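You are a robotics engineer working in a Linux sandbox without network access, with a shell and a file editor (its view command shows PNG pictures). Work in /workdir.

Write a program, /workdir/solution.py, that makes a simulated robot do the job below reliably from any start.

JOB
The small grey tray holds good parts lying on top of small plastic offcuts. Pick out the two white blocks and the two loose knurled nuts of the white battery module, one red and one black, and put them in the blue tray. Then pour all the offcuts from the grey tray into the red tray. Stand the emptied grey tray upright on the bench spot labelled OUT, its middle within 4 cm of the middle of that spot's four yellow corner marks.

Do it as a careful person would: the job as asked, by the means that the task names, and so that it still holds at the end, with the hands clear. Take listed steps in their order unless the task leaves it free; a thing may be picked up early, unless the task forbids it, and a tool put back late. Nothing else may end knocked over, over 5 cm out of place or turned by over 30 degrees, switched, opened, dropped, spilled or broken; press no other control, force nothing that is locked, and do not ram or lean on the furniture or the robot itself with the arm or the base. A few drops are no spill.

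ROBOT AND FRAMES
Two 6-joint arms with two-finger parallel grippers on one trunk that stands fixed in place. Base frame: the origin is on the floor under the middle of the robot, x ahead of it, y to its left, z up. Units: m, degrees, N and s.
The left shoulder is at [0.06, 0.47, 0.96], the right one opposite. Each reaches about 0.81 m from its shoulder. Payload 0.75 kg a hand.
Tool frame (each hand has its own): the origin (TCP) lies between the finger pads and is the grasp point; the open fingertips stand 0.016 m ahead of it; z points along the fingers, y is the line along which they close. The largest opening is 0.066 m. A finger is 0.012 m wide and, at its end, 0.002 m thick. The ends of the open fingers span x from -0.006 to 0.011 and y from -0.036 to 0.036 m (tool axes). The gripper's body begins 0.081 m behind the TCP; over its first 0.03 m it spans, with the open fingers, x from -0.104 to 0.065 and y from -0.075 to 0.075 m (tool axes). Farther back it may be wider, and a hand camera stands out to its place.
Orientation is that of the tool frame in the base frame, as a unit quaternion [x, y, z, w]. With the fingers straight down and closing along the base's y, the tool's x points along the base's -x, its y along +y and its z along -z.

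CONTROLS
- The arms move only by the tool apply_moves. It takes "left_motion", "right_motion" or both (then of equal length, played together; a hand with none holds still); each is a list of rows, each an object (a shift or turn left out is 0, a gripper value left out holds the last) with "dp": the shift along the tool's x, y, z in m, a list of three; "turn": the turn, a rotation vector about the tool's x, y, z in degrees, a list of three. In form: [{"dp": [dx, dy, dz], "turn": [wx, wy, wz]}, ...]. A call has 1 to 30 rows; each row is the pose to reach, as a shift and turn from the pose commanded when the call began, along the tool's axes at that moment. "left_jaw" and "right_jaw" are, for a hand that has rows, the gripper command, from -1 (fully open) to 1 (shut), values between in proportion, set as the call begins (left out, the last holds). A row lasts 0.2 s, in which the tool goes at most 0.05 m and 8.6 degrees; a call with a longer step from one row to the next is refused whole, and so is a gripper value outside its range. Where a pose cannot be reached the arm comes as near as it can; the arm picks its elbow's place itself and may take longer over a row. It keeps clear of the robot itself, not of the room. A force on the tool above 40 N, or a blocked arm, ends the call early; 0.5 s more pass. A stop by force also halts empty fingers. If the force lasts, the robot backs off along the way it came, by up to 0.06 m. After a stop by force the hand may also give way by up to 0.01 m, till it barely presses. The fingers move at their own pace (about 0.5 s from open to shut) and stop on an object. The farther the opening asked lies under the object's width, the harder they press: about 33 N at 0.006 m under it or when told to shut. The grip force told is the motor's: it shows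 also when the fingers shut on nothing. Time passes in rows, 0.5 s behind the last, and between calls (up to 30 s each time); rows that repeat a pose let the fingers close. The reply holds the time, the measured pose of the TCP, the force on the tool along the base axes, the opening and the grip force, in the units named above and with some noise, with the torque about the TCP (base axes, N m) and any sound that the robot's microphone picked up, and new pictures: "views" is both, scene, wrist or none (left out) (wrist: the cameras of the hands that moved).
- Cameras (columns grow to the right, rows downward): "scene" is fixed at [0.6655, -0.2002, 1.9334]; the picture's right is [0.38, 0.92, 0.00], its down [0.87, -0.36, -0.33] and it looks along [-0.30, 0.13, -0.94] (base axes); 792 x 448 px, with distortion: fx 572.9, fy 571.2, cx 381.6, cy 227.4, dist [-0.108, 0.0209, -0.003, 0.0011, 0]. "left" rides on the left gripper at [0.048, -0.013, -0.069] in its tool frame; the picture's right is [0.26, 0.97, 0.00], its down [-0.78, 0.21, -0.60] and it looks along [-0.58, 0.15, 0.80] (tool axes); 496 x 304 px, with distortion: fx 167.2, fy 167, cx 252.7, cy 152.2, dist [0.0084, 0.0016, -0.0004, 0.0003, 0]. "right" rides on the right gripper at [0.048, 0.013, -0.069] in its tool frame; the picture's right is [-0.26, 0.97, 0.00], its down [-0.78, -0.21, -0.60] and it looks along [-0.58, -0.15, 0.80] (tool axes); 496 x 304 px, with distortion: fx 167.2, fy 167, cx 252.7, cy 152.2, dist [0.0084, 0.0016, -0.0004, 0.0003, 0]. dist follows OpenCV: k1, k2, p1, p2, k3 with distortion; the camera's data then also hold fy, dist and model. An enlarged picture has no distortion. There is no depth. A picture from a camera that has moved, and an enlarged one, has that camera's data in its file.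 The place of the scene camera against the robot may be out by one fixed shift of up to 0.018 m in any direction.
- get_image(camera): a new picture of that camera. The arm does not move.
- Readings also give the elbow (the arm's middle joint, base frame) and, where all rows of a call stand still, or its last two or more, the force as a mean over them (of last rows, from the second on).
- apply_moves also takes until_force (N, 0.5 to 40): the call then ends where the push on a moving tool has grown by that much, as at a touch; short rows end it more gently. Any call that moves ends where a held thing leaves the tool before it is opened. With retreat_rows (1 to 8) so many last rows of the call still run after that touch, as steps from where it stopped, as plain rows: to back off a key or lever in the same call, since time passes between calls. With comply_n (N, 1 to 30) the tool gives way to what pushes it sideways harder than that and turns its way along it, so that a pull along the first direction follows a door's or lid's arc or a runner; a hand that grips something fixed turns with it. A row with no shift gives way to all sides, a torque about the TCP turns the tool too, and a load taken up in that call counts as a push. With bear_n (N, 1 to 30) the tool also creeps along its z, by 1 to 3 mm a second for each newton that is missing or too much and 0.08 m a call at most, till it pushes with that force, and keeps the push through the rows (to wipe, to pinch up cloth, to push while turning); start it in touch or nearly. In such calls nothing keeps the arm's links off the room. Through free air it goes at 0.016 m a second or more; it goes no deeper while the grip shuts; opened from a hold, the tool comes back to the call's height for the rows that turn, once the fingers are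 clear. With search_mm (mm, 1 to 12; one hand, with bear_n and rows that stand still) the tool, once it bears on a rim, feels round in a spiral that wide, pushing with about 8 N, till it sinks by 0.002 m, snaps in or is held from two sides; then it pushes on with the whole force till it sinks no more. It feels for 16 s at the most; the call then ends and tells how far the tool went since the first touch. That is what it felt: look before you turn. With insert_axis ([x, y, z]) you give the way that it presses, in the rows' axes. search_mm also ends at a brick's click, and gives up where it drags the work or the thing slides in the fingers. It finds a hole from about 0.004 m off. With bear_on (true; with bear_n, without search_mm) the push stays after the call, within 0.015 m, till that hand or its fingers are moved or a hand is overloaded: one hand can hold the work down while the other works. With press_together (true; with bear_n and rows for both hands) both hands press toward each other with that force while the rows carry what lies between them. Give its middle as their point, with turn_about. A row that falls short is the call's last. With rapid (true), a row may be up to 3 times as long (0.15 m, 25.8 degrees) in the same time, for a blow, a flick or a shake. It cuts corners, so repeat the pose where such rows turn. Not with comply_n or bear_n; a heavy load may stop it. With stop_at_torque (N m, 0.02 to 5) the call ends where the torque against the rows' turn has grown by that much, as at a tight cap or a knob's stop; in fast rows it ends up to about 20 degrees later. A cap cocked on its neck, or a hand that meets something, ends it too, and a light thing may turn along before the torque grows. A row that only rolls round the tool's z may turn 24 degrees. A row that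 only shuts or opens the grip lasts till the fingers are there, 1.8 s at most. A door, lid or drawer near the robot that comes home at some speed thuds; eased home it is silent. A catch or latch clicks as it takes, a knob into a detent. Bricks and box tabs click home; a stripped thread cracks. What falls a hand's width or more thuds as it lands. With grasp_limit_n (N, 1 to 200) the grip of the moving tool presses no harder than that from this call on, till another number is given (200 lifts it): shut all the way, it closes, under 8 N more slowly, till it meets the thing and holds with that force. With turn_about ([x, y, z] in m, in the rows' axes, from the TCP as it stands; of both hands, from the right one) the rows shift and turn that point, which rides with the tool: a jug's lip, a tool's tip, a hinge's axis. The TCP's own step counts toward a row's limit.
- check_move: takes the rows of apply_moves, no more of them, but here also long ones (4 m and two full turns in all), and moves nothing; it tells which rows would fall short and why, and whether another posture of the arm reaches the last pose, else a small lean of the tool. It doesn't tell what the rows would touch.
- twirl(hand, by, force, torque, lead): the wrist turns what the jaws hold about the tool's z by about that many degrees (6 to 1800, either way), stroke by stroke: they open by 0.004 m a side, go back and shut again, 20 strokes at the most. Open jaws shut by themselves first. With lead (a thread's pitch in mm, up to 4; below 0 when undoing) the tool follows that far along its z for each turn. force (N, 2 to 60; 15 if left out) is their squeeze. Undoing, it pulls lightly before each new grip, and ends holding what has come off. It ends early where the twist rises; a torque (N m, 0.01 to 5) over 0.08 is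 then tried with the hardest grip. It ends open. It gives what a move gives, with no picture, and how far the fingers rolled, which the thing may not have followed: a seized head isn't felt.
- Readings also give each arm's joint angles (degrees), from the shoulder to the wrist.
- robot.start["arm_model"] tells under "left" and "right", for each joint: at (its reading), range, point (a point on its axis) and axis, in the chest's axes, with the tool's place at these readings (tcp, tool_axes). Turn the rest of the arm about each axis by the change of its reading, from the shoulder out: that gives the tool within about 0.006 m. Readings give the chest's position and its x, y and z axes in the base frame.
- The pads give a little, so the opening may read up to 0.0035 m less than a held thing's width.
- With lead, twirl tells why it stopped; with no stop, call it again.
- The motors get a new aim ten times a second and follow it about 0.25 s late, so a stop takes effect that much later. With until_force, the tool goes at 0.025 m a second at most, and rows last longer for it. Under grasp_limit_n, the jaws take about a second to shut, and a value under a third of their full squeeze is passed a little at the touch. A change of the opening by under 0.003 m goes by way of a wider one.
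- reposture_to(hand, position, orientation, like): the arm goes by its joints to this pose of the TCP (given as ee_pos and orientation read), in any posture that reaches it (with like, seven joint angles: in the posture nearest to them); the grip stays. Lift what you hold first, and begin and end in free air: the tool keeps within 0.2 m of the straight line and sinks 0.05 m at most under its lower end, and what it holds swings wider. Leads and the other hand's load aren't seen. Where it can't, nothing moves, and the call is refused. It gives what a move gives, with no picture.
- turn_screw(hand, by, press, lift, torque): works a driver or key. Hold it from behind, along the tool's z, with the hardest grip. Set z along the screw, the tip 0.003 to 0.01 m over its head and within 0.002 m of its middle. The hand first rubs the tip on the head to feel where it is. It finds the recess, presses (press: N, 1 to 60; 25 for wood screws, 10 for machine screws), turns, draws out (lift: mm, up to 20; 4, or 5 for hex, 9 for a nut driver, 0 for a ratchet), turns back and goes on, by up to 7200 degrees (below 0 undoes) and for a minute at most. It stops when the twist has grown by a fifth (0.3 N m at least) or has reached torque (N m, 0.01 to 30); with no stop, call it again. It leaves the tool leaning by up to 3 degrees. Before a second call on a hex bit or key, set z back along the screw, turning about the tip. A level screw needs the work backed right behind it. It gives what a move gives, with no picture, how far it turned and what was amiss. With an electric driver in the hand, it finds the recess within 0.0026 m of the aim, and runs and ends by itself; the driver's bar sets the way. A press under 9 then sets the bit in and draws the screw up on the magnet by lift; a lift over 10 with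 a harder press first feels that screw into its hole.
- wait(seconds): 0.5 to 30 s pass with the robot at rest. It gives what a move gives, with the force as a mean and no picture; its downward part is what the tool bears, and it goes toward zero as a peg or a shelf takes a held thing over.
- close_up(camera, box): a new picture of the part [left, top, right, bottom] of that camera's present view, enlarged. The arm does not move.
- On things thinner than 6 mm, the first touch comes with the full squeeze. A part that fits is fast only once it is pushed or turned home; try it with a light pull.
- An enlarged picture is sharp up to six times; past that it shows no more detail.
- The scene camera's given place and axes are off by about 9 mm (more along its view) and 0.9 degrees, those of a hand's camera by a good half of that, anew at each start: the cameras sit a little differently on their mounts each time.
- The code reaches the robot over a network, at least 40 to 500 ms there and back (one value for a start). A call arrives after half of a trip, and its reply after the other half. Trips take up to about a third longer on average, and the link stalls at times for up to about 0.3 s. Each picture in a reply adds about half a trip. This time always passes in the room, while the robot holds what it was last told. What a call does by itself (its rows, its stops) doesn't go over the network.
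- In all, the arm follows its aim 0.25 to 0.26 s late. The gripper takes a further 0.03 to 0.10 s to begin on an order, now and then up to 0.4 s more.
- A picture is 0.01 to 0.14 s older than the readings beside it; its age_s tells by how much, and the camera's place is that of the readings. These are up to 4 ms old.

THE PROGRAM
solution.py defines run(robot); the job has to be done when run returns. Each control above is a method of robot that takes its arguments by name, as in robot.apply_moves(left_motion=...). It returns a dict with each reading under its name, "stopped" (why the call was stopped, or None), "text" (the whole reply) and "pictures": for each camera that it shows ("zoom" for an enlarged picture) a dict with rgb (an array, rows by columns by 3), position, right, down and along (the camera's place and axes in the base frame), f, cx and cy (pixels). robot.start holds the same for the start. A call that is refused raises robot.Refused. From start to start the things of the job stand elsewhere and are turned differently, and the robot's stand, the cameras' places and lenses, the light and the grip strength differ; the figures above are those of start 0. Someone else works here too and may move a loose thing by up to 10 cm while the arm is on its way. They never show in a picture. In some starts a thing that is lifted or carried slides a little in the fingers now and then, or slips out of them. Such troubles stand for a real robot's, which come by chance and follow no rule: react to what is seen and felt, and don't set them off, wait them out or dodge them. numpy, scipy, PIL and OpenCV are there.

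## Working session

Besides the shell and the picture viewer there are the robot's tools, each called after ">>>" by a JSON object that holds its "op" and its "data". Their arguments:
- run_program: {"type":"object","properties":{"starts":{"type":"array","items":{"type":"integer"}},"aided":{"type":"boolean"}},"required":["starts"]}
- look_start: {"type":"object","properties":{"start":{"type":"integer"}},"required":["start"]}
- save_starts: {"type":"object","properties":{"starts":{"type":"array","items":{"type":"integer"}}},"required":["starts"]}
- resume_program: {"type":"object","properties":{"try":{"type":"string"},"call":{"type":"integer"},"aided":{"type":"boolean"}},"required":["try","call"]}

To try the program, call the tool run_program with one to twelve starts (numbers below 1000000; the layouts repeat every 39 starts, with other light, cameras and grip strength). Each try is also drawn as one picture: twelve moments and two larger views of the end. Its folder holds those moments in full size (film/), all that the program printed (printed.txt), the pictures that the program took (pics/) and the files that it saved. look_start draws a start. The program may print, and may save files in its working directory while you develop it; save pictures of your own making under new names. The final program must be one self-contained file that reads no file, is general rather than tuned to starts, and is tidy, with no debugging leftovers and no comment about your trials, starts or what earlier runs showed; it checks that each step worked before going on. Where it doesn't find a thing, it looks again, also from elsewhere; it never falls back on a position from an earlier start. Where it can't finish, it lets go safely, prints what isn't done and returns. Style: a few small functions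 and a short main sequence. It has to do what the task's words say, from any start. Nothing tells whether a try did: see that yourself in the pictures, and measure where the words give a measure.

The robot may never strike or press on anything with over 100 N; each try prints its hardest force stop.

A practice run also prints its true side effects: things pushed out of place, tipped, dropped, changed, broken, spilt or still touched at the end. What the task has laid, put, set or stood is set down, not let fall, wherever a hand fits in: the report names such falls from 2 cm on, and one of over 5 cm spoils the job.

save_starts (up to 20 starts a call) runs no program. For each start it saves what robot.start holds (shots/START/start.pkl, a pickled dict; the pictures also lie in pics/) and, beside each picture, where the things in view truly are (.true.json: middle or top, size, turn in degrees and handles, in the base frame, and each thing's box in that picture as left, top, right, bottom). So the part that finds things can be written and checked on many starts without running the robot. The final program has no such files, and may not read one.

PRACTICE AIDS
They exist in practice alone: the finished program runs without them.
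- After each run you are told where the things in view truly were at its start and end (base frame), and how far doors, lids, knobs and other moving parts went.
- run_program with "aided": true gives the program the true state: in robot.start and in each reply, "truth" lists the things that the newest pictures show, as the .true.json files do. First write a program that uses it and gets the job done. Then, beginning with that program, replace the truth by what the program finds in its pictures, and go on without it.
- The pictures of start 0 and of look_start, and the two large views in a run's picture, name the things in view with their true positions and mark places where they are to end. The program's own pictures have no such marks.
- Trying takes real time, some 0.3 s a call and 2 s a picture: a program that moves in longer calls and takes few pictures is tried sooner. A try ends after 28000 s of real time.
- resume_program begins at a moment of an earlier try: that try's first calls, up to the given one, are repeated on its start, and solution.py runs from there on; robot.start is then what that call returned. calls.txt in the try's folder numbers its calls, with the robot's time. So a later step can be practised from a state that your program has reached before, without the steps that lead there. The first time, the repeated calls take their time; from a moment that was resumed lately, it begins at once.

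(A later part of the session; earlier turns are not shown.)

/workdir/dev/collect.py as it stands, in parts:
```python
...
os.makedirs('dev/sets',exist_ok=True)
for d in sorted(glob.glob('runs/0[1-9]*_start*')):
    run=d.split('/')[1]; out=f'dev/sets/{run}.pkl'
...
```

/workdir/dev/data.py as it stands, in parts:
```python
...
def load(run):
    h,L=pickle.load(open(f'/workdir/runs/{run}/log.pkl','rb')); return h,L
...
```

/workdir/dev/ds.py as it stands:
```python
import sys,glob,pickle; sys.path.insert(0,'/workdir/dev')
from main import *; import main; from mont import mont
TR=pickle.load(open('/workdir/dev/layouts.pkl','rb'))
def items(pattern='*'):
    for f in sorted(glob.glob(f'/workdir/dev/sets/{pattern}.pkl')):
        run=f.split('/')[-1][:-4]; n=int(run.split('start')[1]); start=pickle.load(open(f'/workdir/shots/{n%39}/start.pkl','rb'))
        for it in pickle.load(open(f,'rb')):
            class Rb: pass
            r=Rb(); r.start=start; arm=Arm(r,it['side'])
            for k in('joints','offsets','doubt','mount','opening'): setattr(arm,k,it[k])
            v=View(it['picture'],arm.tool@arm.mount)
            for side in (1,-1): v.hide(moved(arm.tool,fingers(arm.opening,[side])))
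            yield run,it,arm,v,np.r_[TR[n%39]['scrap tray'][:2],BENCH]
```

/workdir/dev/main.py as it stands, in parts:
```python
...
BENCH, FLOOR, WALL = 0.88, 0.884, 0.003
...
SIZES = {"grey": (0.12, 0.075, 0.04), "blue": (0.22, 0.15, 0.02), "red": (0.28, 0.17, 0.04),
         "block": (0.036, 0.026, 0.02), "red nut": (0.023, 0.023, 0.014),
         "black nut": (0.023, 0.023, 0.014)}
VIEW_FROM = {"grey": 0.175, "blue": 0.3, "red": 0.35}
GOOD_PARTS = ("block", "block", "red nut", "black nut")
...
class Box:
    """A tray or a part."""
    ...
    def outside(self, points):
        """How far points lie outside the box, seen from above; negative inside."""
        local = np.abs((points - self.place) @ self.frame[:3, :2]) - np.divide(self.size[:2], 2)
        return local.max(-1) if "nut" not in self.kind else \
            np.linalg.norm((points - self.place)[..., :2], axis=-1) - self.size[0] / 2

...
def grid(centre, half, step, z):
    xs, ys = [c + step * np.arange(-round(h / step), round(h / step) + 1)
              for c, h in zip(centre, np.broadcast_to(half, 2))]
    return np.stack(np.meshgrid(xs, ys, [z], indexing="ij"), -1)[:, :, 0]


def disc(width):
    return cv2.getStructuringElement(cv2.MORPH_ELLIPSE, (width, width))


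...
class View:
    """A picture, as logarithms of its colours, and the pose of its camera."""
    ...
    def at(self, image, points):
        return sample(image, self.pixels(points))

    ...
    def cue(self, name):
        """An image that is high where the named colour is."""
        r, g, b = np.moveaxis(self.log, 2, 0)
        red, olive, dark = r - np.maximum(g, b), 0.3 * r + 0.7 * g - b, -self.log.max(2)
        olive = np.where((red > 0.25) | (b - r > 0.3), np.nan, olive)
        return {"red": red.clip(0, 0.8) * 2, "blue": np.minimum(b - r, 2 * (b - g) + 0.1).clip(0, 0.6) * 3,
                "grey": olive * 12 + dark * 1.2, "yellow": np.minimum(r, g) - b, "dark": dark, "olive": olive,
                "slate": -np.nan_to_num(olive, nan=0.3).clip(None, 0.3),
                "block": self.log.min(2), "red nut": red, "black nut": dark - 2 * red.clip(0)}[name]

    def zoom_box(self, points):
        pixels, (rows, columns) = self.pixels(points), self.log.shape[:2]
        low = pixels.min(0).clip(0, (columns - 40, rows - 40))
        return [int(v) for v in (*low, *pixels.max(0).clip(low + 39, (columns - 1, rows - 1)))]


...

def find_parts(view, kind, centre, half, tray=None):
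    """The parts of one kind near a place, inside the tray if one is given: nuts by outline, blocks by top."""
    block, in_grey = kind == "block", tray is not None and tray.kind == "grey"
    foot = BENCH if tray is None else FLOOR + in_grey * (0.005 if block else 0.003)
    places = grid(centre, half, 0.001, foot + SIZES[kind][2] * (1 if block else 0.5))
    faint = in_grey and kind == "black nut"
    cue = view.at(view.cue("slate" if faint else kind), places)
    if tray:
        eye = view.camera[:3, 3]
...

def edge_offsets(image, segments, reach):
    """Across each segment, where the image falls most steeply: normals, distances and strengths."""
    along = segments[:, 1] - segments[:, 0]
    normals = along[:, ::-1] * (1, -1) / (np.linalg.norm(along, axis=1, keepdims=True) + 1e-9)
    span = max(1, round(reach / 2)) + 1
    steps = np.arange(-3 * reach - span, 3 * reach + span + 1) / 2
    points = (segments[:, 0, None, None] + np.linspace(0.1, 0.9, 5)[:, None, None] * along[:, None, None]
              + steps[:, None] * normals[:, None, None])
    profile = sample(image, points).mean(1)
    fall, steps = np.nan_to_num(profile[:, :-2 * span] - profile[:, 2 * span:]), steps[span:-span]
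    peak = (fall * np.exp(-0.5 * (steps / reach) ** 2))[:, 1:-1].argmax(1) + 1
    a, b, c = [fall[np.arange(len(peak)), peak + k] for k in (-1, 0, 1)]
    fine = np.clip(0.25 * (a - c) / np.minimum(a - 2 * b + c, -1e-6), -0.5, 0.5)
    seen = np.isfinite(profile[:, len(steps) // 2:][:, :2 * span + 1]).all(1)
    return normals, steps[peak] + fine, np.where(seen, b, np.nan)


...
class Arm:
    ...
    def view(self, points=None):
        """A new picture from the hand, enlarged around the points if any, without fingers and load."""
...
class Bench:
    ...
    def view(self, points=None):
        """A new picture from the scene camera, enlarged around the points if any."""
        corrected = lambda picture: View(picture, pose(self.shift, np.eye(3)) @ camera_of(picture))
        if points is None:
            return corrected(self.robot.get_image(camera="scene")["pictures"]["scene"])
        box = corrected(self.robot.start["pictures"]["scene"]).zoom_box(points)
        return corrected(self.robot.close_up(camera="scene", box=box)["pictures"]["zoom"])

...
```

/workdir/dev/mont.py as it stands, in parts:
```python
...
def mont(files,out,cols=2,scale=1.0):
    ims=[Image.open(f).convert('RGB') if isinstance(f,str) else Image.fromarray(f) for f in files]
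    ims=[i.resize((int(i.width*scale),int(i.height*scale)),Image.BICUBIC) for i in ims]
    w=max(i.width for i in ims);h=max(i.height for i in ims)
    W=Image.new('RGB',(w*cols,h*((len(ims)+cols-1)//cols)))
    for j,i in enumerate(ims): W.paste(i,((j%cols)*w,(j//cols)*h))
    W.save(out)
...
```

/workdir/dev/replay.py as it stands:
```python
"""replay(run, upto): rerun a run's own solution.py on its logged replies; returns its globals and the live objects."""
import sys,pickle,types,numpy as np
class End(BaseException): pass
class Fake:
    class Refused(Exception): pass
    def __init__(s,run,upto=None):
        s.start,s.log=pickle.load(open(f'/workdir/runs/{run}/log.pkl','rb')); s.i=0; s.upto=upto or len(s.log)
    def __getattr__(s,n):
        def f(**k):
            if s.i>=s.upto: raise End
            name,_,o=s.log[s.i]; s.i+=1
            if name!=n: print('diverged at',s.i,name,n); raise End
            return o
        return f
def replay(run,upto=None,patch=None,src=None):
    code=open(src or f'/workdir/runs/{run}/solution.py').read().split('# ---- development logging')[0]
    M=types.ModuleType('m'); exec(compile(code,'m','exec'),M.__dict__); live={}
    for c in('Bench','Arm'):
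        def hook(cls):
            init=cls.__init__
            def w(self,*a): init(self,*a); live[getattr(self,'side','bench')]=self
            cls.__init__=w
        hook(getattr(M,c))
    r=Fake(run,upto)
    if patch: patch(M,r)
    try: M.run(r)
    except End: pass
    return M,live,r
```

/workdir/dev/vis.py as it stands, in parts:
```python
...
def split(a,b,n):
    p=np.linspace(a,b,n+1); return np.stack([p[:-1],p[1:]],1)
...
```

View /workdir/dev/a.png

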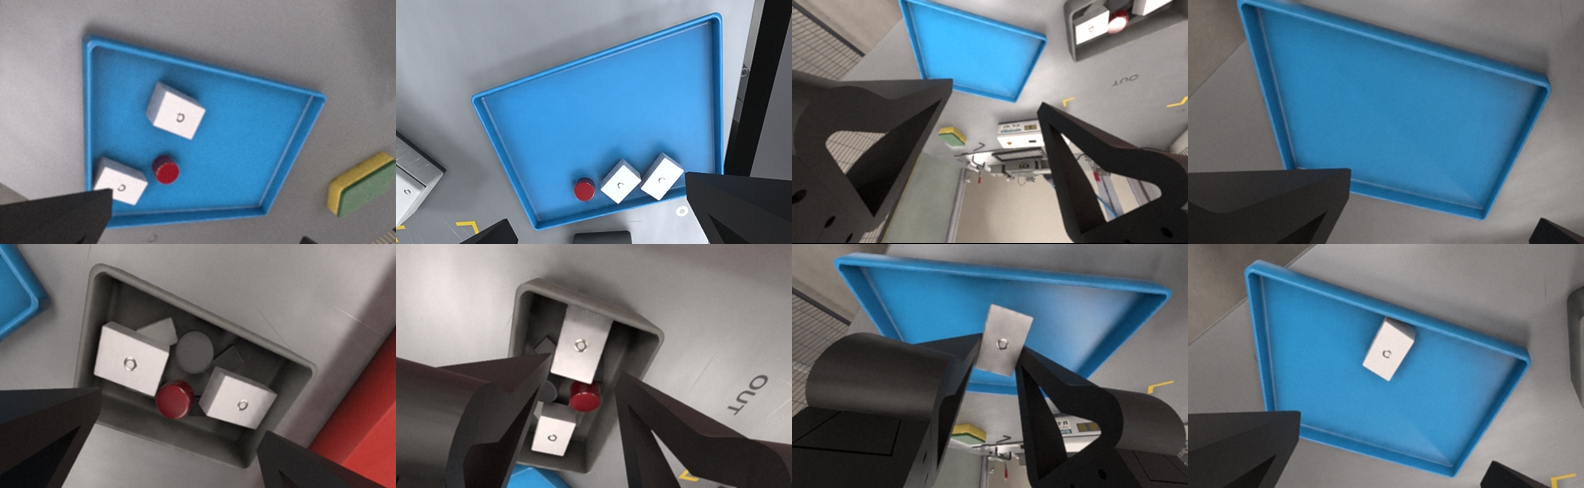

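```bash
cd /workdir; cat > dev/collect2.py <<'E'
"""Gather the views that parts were searched in."""
import sys,glob,os,pickle; sys.path.insert(0,'/workdir/dev')
from replay import *
os.makedirs('dev/parts',exist_ok=True)
for d in sorted(glob.glob('runs/0[1-9]*_start*')):
    run=d.split('/')[1]; out=f'dev/parts/{run}.pkl'
    if os.path.exists(out) or not os.path.exists(d+'/log.pkl'): continue
    items={}; taken=[]
    def patch(M,r):
        fp=M.find_parts; tk=M.take
        def w(view,kind,centre,half,tray=None):
            items.setdefault(r.i,dict(i=r.i,picture=view.picture,camera=view.camera,mask=np.packbits(np.isnan(view.log[...,0])),tray=tray and (tray.kind,tray.place,tray.yaw),taken=list(taken),kinds=[]))['kinds'].append(kind)
            return fp(view,kind,centre,half,tray)
        def t(bench,arm,part,*a):
            o=tk(bench,arm,part,*a); taken.append(part.kind); return o
        def stop(*a): raise End
        M.find_parts=w; M.take=t; M.plan_pinch=stop; M.print=lambda *a:None
    replay(run,None,patch); pickle.dump(list(items.values()),open(out,'wb')); print(run,len(items),end='; ')
E
time python dev/collect2.py
cat >> dev/ds.py <<'E'
def part_views(pattern='*'):
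    for f in sorted(glob.glob(f'/workdir/dev/parts/{pattern}.pkl')):
        for it in pickle.load(open(f,'rb')):
            v=View(it['picture'],it['camera']); v.log[np.unpackbits(it['mask'])[:v.log[...,0].size].reshape(v.log.shape[:2])>0]=np.nan
            yield f.split('/')[-1][:-4],it,v,it['tray'] and Box(*it['tray'])
E
cat > dev/t23.py <<'E'
from ds import *
ims=[]; seen=set()
for run,it,v,tray in part_views():
    key=run.split('_')[1]
    if tray.kind!='grey' or it['taken'].count('block')<2 or 'black nut' in it['taken'] or key in seen: continue
    seen.add(key); P=grid(tray.place,(.04,.05),.0005,.8985)
    rgb=np.nan_to_num(v.at(it['picture']['rgb'].astype('f4'),P)); o=cv2.GaussianBlur(np.nan_to_num(v.at(v.cue('slate'),P)),(0,0),2)
    ims.append(np.vstack([(rgb*1.8).clip(0,255).astype('u1'),np.repeat(((o-np.median(o))*1500+100).clip(0,255).astype('u1')[...,None],3,2)]))
mont(ims,'dev/a.png',5,1)
E
python dev/t23.py
```

```text
010_start1 8; 011_start1 8; 011_start3 8; 012_start0 8; 012_start13 9; 012_start2 12; 012_start38 0; 012_start4 8; 012_start7 8; 013_start2 10; 013_start38 10; 013_start39 16; 013_start45 13; 
real	1m4.033s
user	1m2.048s
sys	0m1.582s
```

View /workdir/dev/a.png

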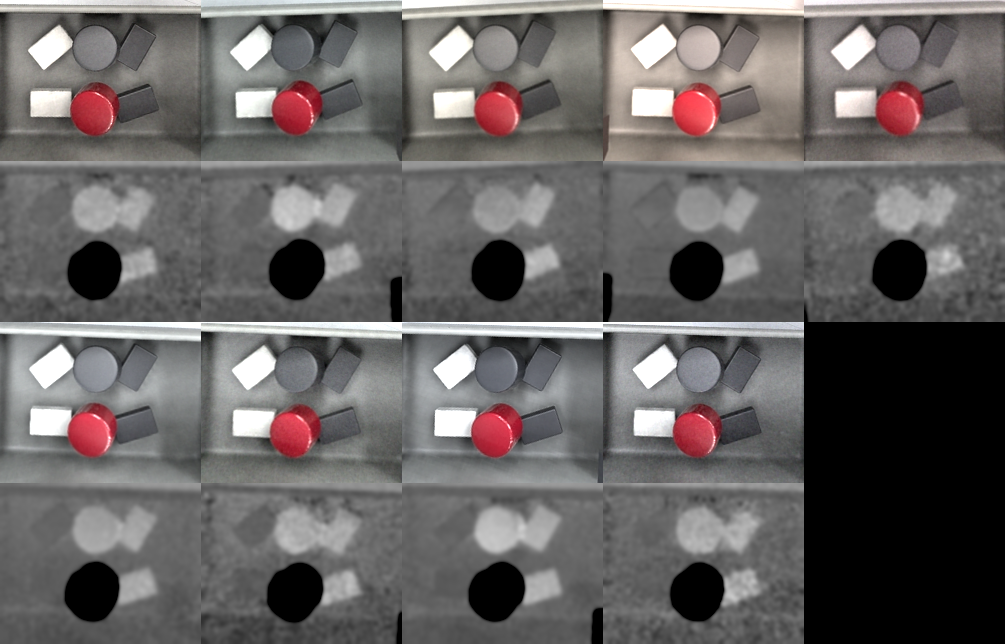

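```bash
cd /workdir; python - <<'E'
s=open('/workdir/dev/main.py').read()
def rep(a,b,n=1):
    global s
    assert s.count(a)>=1,a
    s=s.replace(a,b)
def between(a,b,new):
    global s
    i=s.index(a); j=s.index(b,i); s=s[:i]+new+s[j:]
between('                "slate":','    def zoom_box','''                "block": self.log.min(2), "red nut": red.clip(0),
                "black nut": np.where(np.ptp(self.log, axis=2) > 0.5, -6, dark)}[name]

''')
between('def find_parts(','def edge_offsets','''def slopes_of(image):
    """The gradient of an image as complex numbers, per pixel."""
    return np.nan_to_num(cv2.Sobel(image, -1, 1, 0) + 1j * cv2.Sobel(image, -1, 0, 1)) / 8


def roundness(image, radius):
    """For each pixel, how well the image's edges follow a circle around it."""
    slopes, steps = slopes_of(image), np.arange(-radius - 3, radius + 4)
    edges, spokes = slopes ** 2 / (abs(slopes) ** 2 + 0.02 ** 2), steps + 1j * steps[:, None]
    ring = np.exp(-0.5 * ((abs(spokes) - radius) / 0.7) ** 2)
    ring = ring / ring.sum() * np.exp(2j * np.angle(spokes))
    return cv2.filter2D(edges.real, -1, ring.real) + cv2.filter2D(edges.imag, -1, ring.imag)


def inside_view(view, image, places, tray):
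    """The image at these places, blank where they are outside the tray or behind its walls."""
    values, eye = view.at(image, places), view.camera[:3, 3]
    if tray:
        mouth = eye + (places - eye) * (tray.top - eye[2]) / (places[0, 0, 2] - eye[2])
        values[(tray.outside(mouth) > -WALL - 0.001) | (tray.outside(places) > -WALL)] = np.nan
    return values


def find_round_nut(view, centre, half, tray):
    """The black nut in the grey tray, whose colour it shares, by the round edge of its top."""
    places = grid(centre, half, 0.0007, FLOOR + 0.015)
    dark, red = [inside_view(view, view.cue(name), places, tray) for name in ("dark", "red nut")]
    score = roundness(dark, 16) * (cv2.blur(np.nan_to_num(red, nan=1), (15, 15)) < 0.25)
    best = np.unravel_index(score.argmax(), score.shape)
    return [Box("black nut", places[best], 0, FLOOR + 0.003)] if score[best] > 0.3 else []


def find_parts(view, kind, centre, half, tray=None):
    """The parts of one kind near a place, inside the tray if one is given: nuts by outline, blocks by top."""
    block, in_grey = kind == "block", tray is not None and tray.kind == "grey"
    if in_grey and kind == "black nut":
        return find_round_nut(view, centre, half, tray)
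    foot = BENCH if tray is None else FLOOR + in_grey * (0.005 if block else 0.003)
    places = grid(centre, half, 0.001, foot + SIZES[kind][2] * (1 if block else 0.5))
    cue = inside_view(view, view.cue(kind), places, tray)
    if np.isnan(cue).all():
        return []
    ground = np.nanmedian(view.at(view.cue("dark"), places) if kind == "black nut" else cue)
    cue = cv2.GaussianBlur(np.nan_to_num(cue - ground).clip(-0.3), (0, 0), 1)
    sharpness = abs(slopes_of(cue))
    cue = cv2.morphologyEx(cue, cv2.MORPH_CLOSE, disc(7 if block else 3))
    if tray is None:
        cue = cv2.morphologyEx(cue, cv2.MORPH_TOPHAT, np.ones((47, 47), "u1"))
    cores = cv2.morphologyEx(cue, cv2.MORPH_OPEN, disc(17 if block else 11))
    least = 0.35 if kind == "red nut" else 0.65 if tray else 0.1 if block else 0.35
    peaks = cv2.dilate(cores, np.ones((41, 41), "u1"))
    mask = cores > np.maximum(least, np.maximum(0.6 * peaks, (peaks - 0.16) * block))
    parts, sharpness = [], cv2.dilate(sharpness, disc(5))
    for outline in cv2.findContours(mask.astype("u1"), cv2.RETR_EXTERNAL, cv2.CHAIN_APPROX_NONE)[0]:
        blob, (_, (across, along), angle) = cv2.moments(outline), cv2.minAreaRect(outline)
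        sharp = np.percentile(sharpness[outline[:, 0, 1], outline[:, 0, 0]], 35) > 0.035
        if sharp and 0.4 < blob["m00"] * 1e-6 / np.prod(SIZES[kind][:2]) < 2.2:
            place = places[0, 0, :2] + np.array([blob["m01"], blob["m10"]]) / blob["m00"] * 0.001
            parts.append(Box(kind, place, -angle + 90 * (across > along), foot))
    return parts


''')
open('/workdir/dev/main.py','w').write(s)
E
cat > dev/t24.py <<'E'
from ds import *
np.set_printoptions(precision=1,suppress=True,linewidth=200); rd=main.roundness; pos=[];neg=[];n=0;P=[]
for run,it,v,tray in part_views(sys.argv[1] if sys.argv[1:] else '*'):
    if tray is None: continue
    want=Counter(it['taken']) if tray.kind=='blue' else Counter(GOOD_PARTS)-Counter(it['taken']); n+=1
    for k in Counter(GOOD_PARTS):
        f=find_parts(v,k,tray.place,.6*tray.size[0],tray)
        if k in it['kinds'] and len(f)!=want[k] and (len(it['kinds'])>1 or not f): print(run,it['i'],tray.kind,k,len(f),'want',want[k],[(p.place-tray.place)[:2]*1e3 for p in f])
    if tray.kind=='grey':
        pl=grid(tray.place,.07,.0007,FLOOR+.015); d,r=[inside_view(v,v.cue(x),pl,tray) for x in('dark','red nut')]; s=roundness(d,16)*(cv2.blur(np.nan_to_num(r,nan=1),(15,15))<.25)
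        b=pl[np.unravel_index(s.argmax(),s.shape)]; near=np.linalg.norm((pl-tray.place-(-.016,-.001,0))[...,:2],axis=-1)<.012
        if want['black nut'] and 'black nut' in it['kinds']: pos.append(s[near].max()); P.append((b-tray.place)[:2]*1e3)
        neg.append(s[~near].max())
print(n,'pos',np.sort(pos)[:8]*10,np.median(pos),'neg',np.sort(neg)[-6:]*10,'P',np.median(P,0),np.percentile(P,[5,95],axis=0).ravel())
E
python dev/t24.py
```

```text
012_start2 86 grey black nut 1 want 0 [array([11.2, 16.1])]
012_start2 91 grey black nut 1 want 0 [array([  7.7, -32.2])]
012_start2 96 grey black nut 1 want 0 [array([ 12.6, -23.8])]
012_start2 101 grey black nut 1 want 0 [array([ 9.1, 16.8])]
013_start39 84 blue black nut 0 want 1 []
013_start45 67 blue red nut 0 want 1 []
013_start45 85 blue red nut 0 want 1 []
118 pos [2.9 6.  6.  6.5 6.5 6.6 6.6 6.9] 0.77308166 neg [5.3 5.3 5.4 5.5 5.8 8.3] P [-16.1  -2.8] [-16.8  -3.5 -15.4   1.4]
```

```bash
cd /workdir && wc -l dev/main.py && sed -n 1,420p dev/main.py
```

```text
991 dev/main.py
"""Sort the good parts into the blue tray, pour the offcuts into the red one, stand the grey one on OUT.

Lengths are in metres, angles in degrees, poses are 4 x 4 matrices in the base frame.
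"""
from collections import Counter
from itertools import product

import cv2
import numpy as np
from scipy.spatial.transform import Rotation

BENCH, FLOOR, WALL = 0.88, 0.884, 0.003
CLUTTER_TOP = BENCH + 0.08
UP = np.array([0.0, 0.0, 1.0])
SIZES = {"grey": (0.12, 0.075, 0.04), "blue": (0.22, 0.15, 0.02), "red": (0.28, 0.17, 0.04),
         "block": (0.036, 0.026, 0.02), "red nut": (0.023, 0.023, 0.014),
         "black nut": (0.023, 0.023, 0.014)}
VIEW_FROM = {"grey": 0.175, "blue": 0.3, "red": 0.35}
GOOD_PARTS = ("block", "block", "red nut", "black nut")

UPPER_ARM, FOREARM, HAND, ELBOW_BEND, JAW = 0.3059, 0.3, 0.2, 11.25, 0.066
LIMITS = np.array([[-165, -96, 30, -165, -97, -165], [165, 62, 164, 165, 118, 165]])
SLACK = np.array([4, 3, 6, 4, 3, 4])
# How far friction and weight leave each joint from its aim after it has moved down or up its range.
LAG = np.array([[0.15, 2.5, 1.0, 0.1, 0.1, 0.25], [-0.15, 0.25, 0.15, -0.1, -0.35, -0.2]])
# Outer points of the hand behind the fingers, in the tool frame: camera, rail, bracket and wrist.
BODY = np.array([(x, y * side, z) for side in (-1, -0.5, 0, 0.5, 1) for x, y, z in (
    (0.05, 0.03, -0.064), (0.066, 0.03, -0.08), (0.066, 0.03, -0.095), (0.066, 0.03, -0.11),
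    (0.025, 0.075, -0.075), (-0.025, 0.075, -0.075), (0.025, 0.075, -0.11), (-0.025, 0.075, -0.11),
    (-0.104, 0.045, -0.09), (-0.13, 0.045, -0.115), (-0.12, 0.045, -0.15),
    (0.045, 0.045, -0.2), (-0.045, 0.045, -0.2), (0.045, 0.045, -0.24), (-0.045, 0.045, -0.24))])
PAD = np.array([0.0033, 0.0, 0.016])
PINCH_OPENING = 0.018


class Trouble(Exception):
    """A step did not work out."""


# ---------------------------------------------------------------- geometry

def turn(axis, angle):
    return cv2.Rodrigues(np.radians(angle) * np.asarray(axis, float))[0]


def spin(angle):
    return turn(UP, angle)


def pitch(angle):
    return turn((0, 1, 0), angle)


def aim(heading, tilt=0, roll=0):
    """Tool axes with the fingers tilted from straight down towards a heading."""
    return spin(heading) @ pitch(180 - tilt) @ spin(roll)


def bearing(vector):
    return np.degrees(np.arctan2(vector[1], vector[0]))


def wrap(angle, period=360):
    return (angle + period / 2) % period - period / 2


def pose(place, axes):
    return np.vstack([np.column_stack([axes, place]), [0, 0, 0, 1]])


def raised(frame, height):
    return pose(frame[:3, 3] + UP * height, frame[:3, :3])


def moved(frame, points):
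    return points @ frame[:3, :3].T + frame[:3, 3]


def difference(a, b):
    """The shift and turn from pose a to pose b, along a's axes."""
    step = np.linalg.inv(a) @ b
    return step[:3, 3], Rotation.from_matrix(step[:3, :3]).as_rotvec(degrees=True)


def straight(poses, step, angle):
    """Evenly spaced poses along straight lines through the given ones, without the first."""
    path = []
    for a, b in zip(poses, poses[1:]):
        shift, twist = difference(a, b)
        count = int(max(np.linalg.norm(shift) / step, np.linalg.norm(twist) / angle)) + 1
        path += [a @ pose(shift * s, turn(twist, s)) for s in np.arange(1, count + 1) / count]
    return path


def finger_point(side, opening, back, front, outer):
    """A corner of a finger's cross-section, this far back from its tip."""
    return (0.0081 + 0.209 * back if front else -0.0015 - 0.363 * back,
            side * (opening / 2 + (0.0027 + 0.411 * back if outer else 0.1 * back)), 0.016 - back)


def fingers(opening, sides=(1, -1)):
    return np.array([finger_point(side, opening, back, front, outer) for side, back, front, outer
                     in product(sides, np.arange(0, 0.062, 0.003), (0, 1), (0, 1))])


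class Box:
    """A tray or a part."""

    def __init__(self, kind, place, yaw, foot=BENCH):
        self.kind, self.size, self.yaw = kind, SIZES[kind], yaw
        self.place = np.array([place[0], place[1], foot])
        self.frame = pose(self.place, spin(yaw))
        self.top = foot + self.size[2]

    def outside(self, points):
        """How far points lie outside the box, seen from above; negative inside."""
        local = np.abs((points - self.place) @ self.frame[:3, :2]) - np.divide(self.size[:2], 2)
        return local.max(-1) if "nut" not in self.kind else \
            np.linalg.norm((points - self.place)[..., :2], axis=-1) - self.size[0] / 2

    def hull(self):
        """Points on its outer surface, with rounded corners and edges, in its own frame."""
        (length, width, height), radius = self.size, 0.005
        rings = ((0.0015, height), (0.0004, height - 0.0004), (0, height - 0.0015), (0, 0.0015), (0.0015, 0))
        return np.array([(a * (length / 2 - radius + (radius - inset) * np.cos(angle)),
                          b * (width / 2 - radius + (radius - inset) * np.sin(angle)), z)
                         for a, b, angle, (inset, z)
                         in product((1, -1), (1, -1), np.radians([0, 30, 60, 90]), rings)])

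    def corners(self):
        return np.array(list(product((-0.5, 0, 0.5), (-0.5, 0, 0.5), (0, 1)))) * self.size


# ---------------------------------------------------------------- pictures

def sample(image, pixels):
    flat = pixels.reshape(len(pixels), -1, 2).astype("f4")
    values = cv2.remap(image, flat[..., 0], flat[..., 1], cv2.INTER_LINEAR, borderValue=(np.nan,) * 4)
    return values.reshape(pixels.shape[:-1] + image.shape[2:])


def grid(centre, half, step, z):
    xs, ys = [c + step * np.arange(-round(h / step), round(h / step) + 1)
              for c, h in zip(centre, np.broadcast_to(half, 2))]
    return np.stack(np.meshgrid(xs, ys, [z], indexing="ij"), -1)[:, :, 0]


def disc(width):
    return cv2.getStructuringElement(cv2.MORPH_ELLIPSE, (width, width))


def camera_of(picture):
    return pose(picture["position"], np.transpose([picture[k] for k in ("right", "down", "along")]))


class View:
    """A picture, as logarithms of its colours, and the pose of its camera."""

    def __init__(self, picture, camera):
        self.picture, self.camera = picture, camera
        self.log = np.log(cv2.GaussianBlur(picture["rgb"].astype("f4"), (0, 0), 0.8) + 8)

    def pixels(self, points, camera=None):
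        camera, lens = self.camera if camera is None else camera, self.picture
        ray = (points - camera[:3, 3]) @ camera[:3, :3]
        x, y = np.moveaxis(ray[..., :2] / np.maximum(ray[..., 2:], 1e-3), -1, 0)
        k1, k2, p1, p2, k3 = lens.get("dist", np.zeros(5))
        r = np.minimum(x * x + y * y, 4)
        gain = 1 + r * (k1 + r * (k2 + r * k3))
        u = x * gain + 2 * p1 * x * y + p2 * (r + 2 * x * x)
        v = y * gain + p1 * (r + 2 * y * y) + 2 * p2 * x * y
        return np.stack([lens["cx"] + lens["f"] * u, lens["cy"] + lens.get("fy", lens["f"]) * v], -1)

    def at(self, image, points):
        return sample(image, self.pixels(points))

    def hide(self, points, margin=7):
        """Blank out what the hull of these points covers."""
        mask = np.zeros(self.log.shape[:2], "u1")
        cv2.fillConvexPoly(mask, cv2.convexHull(self.pixels(points).clip(-9e3, 9e3).astype("i4")), 1)
        self.log[cv2.dilate(mask, disc(margin)) > 0] = np.nan

    def cue(self, name):
        """An image that is high where the named colour is."""
        r, g, b = np.moveaxis(self.log, 2, 0)
        red, olive, dark = r - np.maximum(g, b), 0.3 * r + 0.7 * g - b, -self.log.max(2)
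        olive = np.where((red > 0.25) | (b - r > 0.3), np.nan, olive)
        return {"red": red.clip(0, 0.8) * 2, "blue": np.minimum(b - r, 2 * (b - g) + 0.1).clip(0, 0.6) * 3,
                "grey": olive * 12 + dark * 1.2, "yellow": np.minimum(r, g) - b, "dark": dark, "olive": olive,
                "block": self.log.min(2), "red nut": red.clip(0),
                "black nut": np.where(np.ptp(self.log, axis=2) > 0.5, -6, dark)}[name]

    def zoom_box(self, points):
        pixels, (rows, columns) = self.pixels(points), self.log.shape[:2]
        low = pixels.min(0).clip(0, (columns - 40, rows - 40))
        return [int(v) for v in (*low, *pixels.max(0).clip(low + 39, (columns - 1, rows - 1)))]


def side_contrasts(view, kind, centre, half, step, yaws):
    """For each yaw, side and place on a grid: how well the picture shows that side of a tray there."""
    size, cue = SIZES[kind], view.cue(kind)
    pad = int(np.hypot(*size[:2]) / 2 / step) + 4
    places = grid(centre, half, step, BENCH)
    around = grid(centre, np.add(half, pad * step), step, BENCH)
    planes = [view.at(cue, around + UP * z) for z in (0, size[2])]

    def shifted(plane, shift):
        i, j = np.round(shift[:2] / step).astype(int) + pad
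        return plane[i:i + places.shape[0], j:j + places.shape[1]]

    def contrast(yaw, side):
        out, along = spin(yaw + 90 * side).T[:2]
        depth, length = size[side % 2] / 2, size[1 - side % 2]
        spots = out * depth + np.outer(np.linspace(-0.42, 0.42, 5) * length, along)
        foot, rim = [np.mean([np.nan_to_num(shifted(plane, spot - 1.4 * step * out)
                                            - shifted(plane, spot + 1.4 * step * out)).clip(-1, 1)
                              for spot in spots], 0) for plane in planes]
        return np.where((view.camera[:3, 3] - places) @ out > depth, foot, rim)

    return np.array([[contrast(yaw, side) for side in range(4)] for yaw in yaws])


def find_tray(view, kind, centre, half, yaw=90, bonus=None):
    """The tray whose outline suits the view best, or None."""
    step = 0.004 if kind == "grey" else 0.006
    places, yaws = grid(centre, half, step, BENCH), yaw + np.arange(-90, 90, 5)
    sides = side_contrasts(view, kind, centre, half, step, yaws)
    score = (sides.sum(1) + sides.min(1)) / 5
    ranked = score + (bonus(places) if bonus else 0)
    best = np.unravel_index(ranked.argmax(), score.shape)
    return Box(kind, places[best[1:]], yaws[best[0]]) if score[best] > 0.3 else None


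def red_speck_near(view, places):
    """A small bonus for places near a red thing of a nut's size."""
    red = np.nan_to_num(view.at(view.cue("red"), places + UP * 0.02))
    specks = cv2.morphologyEx(cv2.morphologyEx(red, cv2.MORPH_OPEN, disc(3)), cv2.MORPH_TOPHAT, disc(11))
    return 0.25 * cv2.dilate(specks.clip(0, 1), disc(23))


def find_spot(view, centre, half):
    """The middle of the four yellow corner marks that have the word OUT before them, or None."""
    places = grid(centre, np.add(half, (0.09, 0.13)), 0.002, BENCH)
    yellow, dark = [view.at(view.cue(name), places) for name in ("yellow", "dark")]
    yellow, dark = [cv2.morphologyEx(np.nan_to_num(image, nan=np.nanmedian(image)), cv2.MORPH_TOPHAT, disc(9))
                    for image in (yellow, dark)]
    marks, word = np.zeros((2, 91, 131), "f4")
    for a, b in product((1, -1), (1, -1)):
        cv2.polylines(marks, [np.array([(56, 18), (56, 28), (46, 28)]) * (a, b) + (65, 45)], False, 1, 2)
    letters = np.zeros((60, 160), "u1")
    cv2.putText(letters, "OUT", (0, 55), cv2.FONT_HERSHEY_SIMPLEX, 2.5, 255, 10)
    x, y, w, h = cv2.boundingRect(letters)
    word[7:14, 55:75] = cv2.resize(letters[y:y + h, x:x + w], (20, 7), interpolation=cv2.INTER_AREA)[::-1, ::-1]
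    word = cv2.GaussianBlur(word, (0, 0), 0.8)[3:18, 45:85]
    reading = cv2.dilate(cv2.matchTemplate(dark, word, cv2.TM_CCOEFF_NORMED), disc(7))
    corners = cv2.matchTemplate(yellow.clip(0, 0.25) / 0.25, marks / marks.sum(), cv2.TM_CCORR)
    reading = reading[3:, 45:][:corners.shape[0], :corners.shape[1]]
    i, j = np.unravel_index((corners.clip(0, 0.3) + 0.3 * corners + reading).argmax(), corners.shape)
    return places[i + 45, j + 65] if corners[i, j] > 0.12 and reading[i, j] > 0.45 else None


def slopes_of(image):
    """The gradient of an image as complex numbers, per pixel."""
    return np.nan_to_num(cv2.Sobel(image, -1, 1, 0) + 1j * cv2.Sobel(image, -1, 0, 1)) / 8


def roundness(image, radius):
    """For each pixel, how well the image's edges follow a circle around it."""
    slopes, steps = slopes_of(image), np.arange(-radius - 3, radius + 4)
    edges, spokes = slopes ** 2 / (abs(slopes) ** 2 + 0.02 ** 2), steps + 1j * steps[:, None]
    ring = np.exp(-0.5 * ((abs(spokes) - radius) / 0.7) ** 2)
    ring = ring / ring.sum() * np.exp(2j * np.angle(spokes))
    return cv2.filter2D(edges.real, -1, ring.real) + cv2.filter2D(edges.imag, -1, ring.imag)


def inside_view(view, image, places, tray):
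    """The image at these places, blank where they are outside the tray or behind its walls."""
    values, eye = view.at(image, places), view.camera[:3, 3]
    if tray:
        mouth = eye + (places - eye) * (tray.top - eye[2]) / (places[0, 0, 2] - eye[2])
        values[(tray.outside(mouth) > -WALL - 0.001) | (tray.outside(places) > -WALL)] = np.nan
    return values


def find_round_nut(view, centre, half, tray):
    """The black nut in the grey tray, whose colour it shares, by the round edge of its top."""
    places = grid(centre, half, 0.0007, FLOOR + 0.015)
    dark, red = [inside_view(view, view.cue(name), places, tray) for name in ("dark", "red nut")]
    score = roundness(dark, 16) * (cv2.blur(np.nan_to_num(red, nan=1), (15, 15)) < 0.25)
    best = np.unravel_index(score.argmax(), score.shape)
    return [Box("black nut", places[best], 0, FLOOR + 0.003)] if score[best] > 0.3 else []


def find_parts(view, kind, centre, half, tray=None):
    """The parts of one kind near a place, inside the tray if one is given: nuts by outline, blocks by top."""
    block, in_grey = kind == "block", tray is not None and tray.kind == "grey"
    if in_grey and kind == "black nut":
        return find_round_nut(view, centre, half, tray)
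    foot = BENCH if tray is None else FLOOR + in_grey * (0.005 if block else 0.003)
    places = grid(centre, half, 0.001, foot + SIZES[kind][2] * (1 if block else 0.5))
    cue = inside_view(view, view.cue(kind), places, tray)
    if np.isnan(cue).all():
        return []
    ground = np.nanmedian(view.at(view.cue("dark"), places) if kind == "black nut" else cue)
    cue = cv2.GaussianBlur(np.nan_to_num(cue - ground).clip(-0.3), (0, 0), 1)
    sharpness = abs(slopes_of(cue))
    cue = cv2.morphologyEx(cue, cv2.MORPH_CLOSE, disc(7 if block else 3))
    if tray is None:
        cue = cv2.morphologyEx(cue, cv2.MORPH_TOPHAT, np.ones((47, 47), "u1"))
    cores = cv2.morphologyEx(cue, cv2.MORPH_OPEN, disc(17 if block else 11))
    least = 0.35 if kind == "red nut" else 0.65 if tray else 0.1 if block else 0.35
    peaks = cv2.dilate(cores, np.ones((41, 41), "u1"))
    mask = cores > np.maximum(least, np.maximum(0.6 * peaks, (peaks - 0.16) * block))
    parts, sharpness = [], cv2.dilate(sharpness, disc(5))
    for outline in cv2.findContours(mask.astype("u1"), cv2.RETR_EXTERNAL, cv2.CHAIN_APPROX_NONE)[0]:
        blob, (_, (across, along), angle) = cv2.moments(outline), cv2.minAreaRect(outline)
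        sharp = np.percentile(sharpness[outline[:, 0, 1], outline[:, 0, 0]], 35) > 0.035
        if sharp and 0.4 < blob["m00"] * 1e-6 / np.prod(SIZES[kind][:2]) < 2.2:
            place = places[0, 0, :2] + np.array([blob["m01"], blob["m10"]]) / blob["m00"] * 0.001
            parts.append(Box(kind, place, -angle + 90 * (across > along), foot))
    return parts


def edge_offsets(image, segments, reach):
    """Across each segment, where the image falls most steeply: normals, distances and strengths."""
    along = segments[:, 1] - segments[:, 0]
    normals = along[:, ::-1] * (1, -1) / (np.linalg.norm(along, axis=1, keepdims=True) + 1e-9)
    span = max(1, round(reach / 2)) + 1
    steps = np.arange(-3 * reach - span, 3 * reach + span + 1) / 2
    points = (segments[:, 0, None, None] + np.linspace(0.1, 0.9, 5)[:, None, None] * along[:, None, None]
              + steps[:, None] * normals[:, None, None])
    profile = sample(image, points).mean(1)
    fall, steps = np.nan_to_num(profile[:, :-2 * span] - profile[:, 2 * span:]), steps[span:-span]
    peak = (fall * np.exp(-0.5 * (steps / reach) ** 2))[:, 1:-1].argmax(1) + 1
    a, b, c = [fall[np.arange(len(peak)), peak + k] for k in (-1, 0, 1)]
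    fine = np.clip(0.25 * (a - c) / np.minimum(a - 2 * b + c, -1e-6), -0.5, 0.5)
    seen = np.isfinite(profile[:, len(steps) // 2:][:, :2 * span + 1]).all(1)
    return normals, steps[peak] + fine, np.where(seen, b, np.nan)


def fit_edges(image, model, start, information, reaches, least):
    """Adjust a model's parameters till its edges lie on the image's.

    model(x) gives a function from parameters near x to segments in pixels. Returns the parameters,
    their information matrix, and which segments matched and which were in view.
    """
    x = np.array(start, float)
    for reach in reaches:
        edges = model(x)
        middles = edges(x).mean(1)
        normals, offsets, strength = edge_offsets(image, edges(x), reach)
        slopes = np.transpose([((edges(x + nudge).mean(1) - middles) * normals).sum(1) * 1e5
                               for nudge in np.eye(len(x)) * 1e-5])
        trust = np.where(strength > least, np.minimum(strength / least / 2, 1), 0) ** 2
        change = np.zeros(len(x))
        for _ in range(4):
            weights = trust / (max(0.5, reach / 4) ** 2 + (offsets - slopes @ change) ** 2)
            total = slopes.T @ (weights[:, None] * slopes) + information
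            change = np.linalg.solve(total, slopes.T @ (weights * offsets) - information @ (x - start))
        x += change
    matched = (trust > 0) & (abs(offsets - slopes @ change) < 0.7 * reach)
    return x, total, matched, np.isfinite(strength)


def silhouette(points, eye, count=80):
    """Segments in space along the outline of a convex body as an eye sees it."""
    gaze = points.mean(0) - eye
    rays = (points - eye) @ aim(bearing(gaze), np.degrees(np.arctan2(np.hypot(*gaze[:2]), -gaze[2])))
    flat = (rays[:, :2] / rays[:, 2:]).astype("f4")
    ring = cv2.convexHull(flat, returnPoints=False)[:, 0]
    ring = np.r_[ring, ring[0]]
    way = np.r_[0, np.linalg.norm(np.diff(flat[ring], axis=0), axis=1).cumsum()]
    weighted = np.c_[points[ring], np.ones(len(ring))] / rays[ring, 2:]
    spread = np.transpose([np.interp(np.linspace(0, way[-1], count + 1), way, c) for c in weighted.T])
    spread = spread[:, :3] / spread[:, 3:]
    return np.stack([spread[:-1], spread[1:]], 1)


def fit_mount(view, opening):
    """The hand camera's pose in the tool frame, from the fingers' outline in its view."""
    segments = []
    for side in (1, -1):
        corner = lambda *which: finger_point(side, opening, *which)
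        for line in (np.linspace(corner(0.035, 1, 1), corner(0.002, 1, 1), 7),
                     np.linspace(corner(0, 1, 0), corner(0, 0, 0), 5)[1:4],
                     np.linspace(corner(0.002, 0, 0), corner(0.035, 0, 0), 7)):
            segments.append(np.stack([line[:-1], line[1:]][::-side], 1))
    segments, dark = np.concatenate(segments), view.cue("dark")
    shifts = np.array(list(product(np.arange(-0.018, 0.0181, 0.0015), repeat=3)))
    ends = view.pixels(segments - shifts[:, None, None])
    out = (ends[:, :, 1] - ends[:, :, 0])[..., ::-1] * (1, -1)
    out *= 3 / np.linalg.norm(out, axis=-1, keepdims=True)
    score = np.nan_to_num(sample(dark, ends.mean(2) - out) - sample(dark, ends.mean(2) + out)).clip(-0.5, 0.7)
    mount = lambda x: pose(view.camera[:3, 3] + x[:3], turn(x[3:], 1) @ view.camera[:3, :3])
    x, _, matched, _ = fit_edges(dark, lambda _: lambda x: view.pixels(segments, mount(x)),
                                 np.r_[shifts[score.mean(1).argmax()], 0, 0, 0],
                                 np.diag(np.repeat([0.02, 0.5], 3) ** -2.0), (5, 3, 2, 2, 2), 0.08)
    return mount(x) if matched.mean() > 0.6 else None


# ---------------------------------------------------------------- the arm

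class Arm:
    """One arm, moved to true poses: it allows for its joints' lag and for errors in their readings."""

    def __init__(self, robot, side):
        self.robot, self.side, self.sign = robot, side, 1 if side == "left" else -1
        self.shoulder = np.array([0.06, 0.47 * self.sign, 0.96])
        self.mirror = np.array([-self.sign, 1, 1, -self.sign, 1, -self.sign])
        self.offsets, self.doubt = np.zeros(6), None
        self.lag, self.way = LAG.copy(), np.ones(6, int)
        self.mount, self.aimed, self.load = None, None, None
        self.note(robot.start)

    def forward(self, q):
        upper, lower = [spin(q[0]) @ pitch(a) for a in (q[1] + ELBOW_BEND, q[1] + q[2])]
        axes = lower @ spin(q[3]) @ pitch(q[4]) @ spin(q[5])
        return pose(self.shoulder + UPPER_ARM * upper[:, 2] + FOREARM * lower[:, 2] + HAND * axes[:, 2], axes)

    def inverse(self, tool, like=(0, 0, 0, 0, 60, 0)):
```

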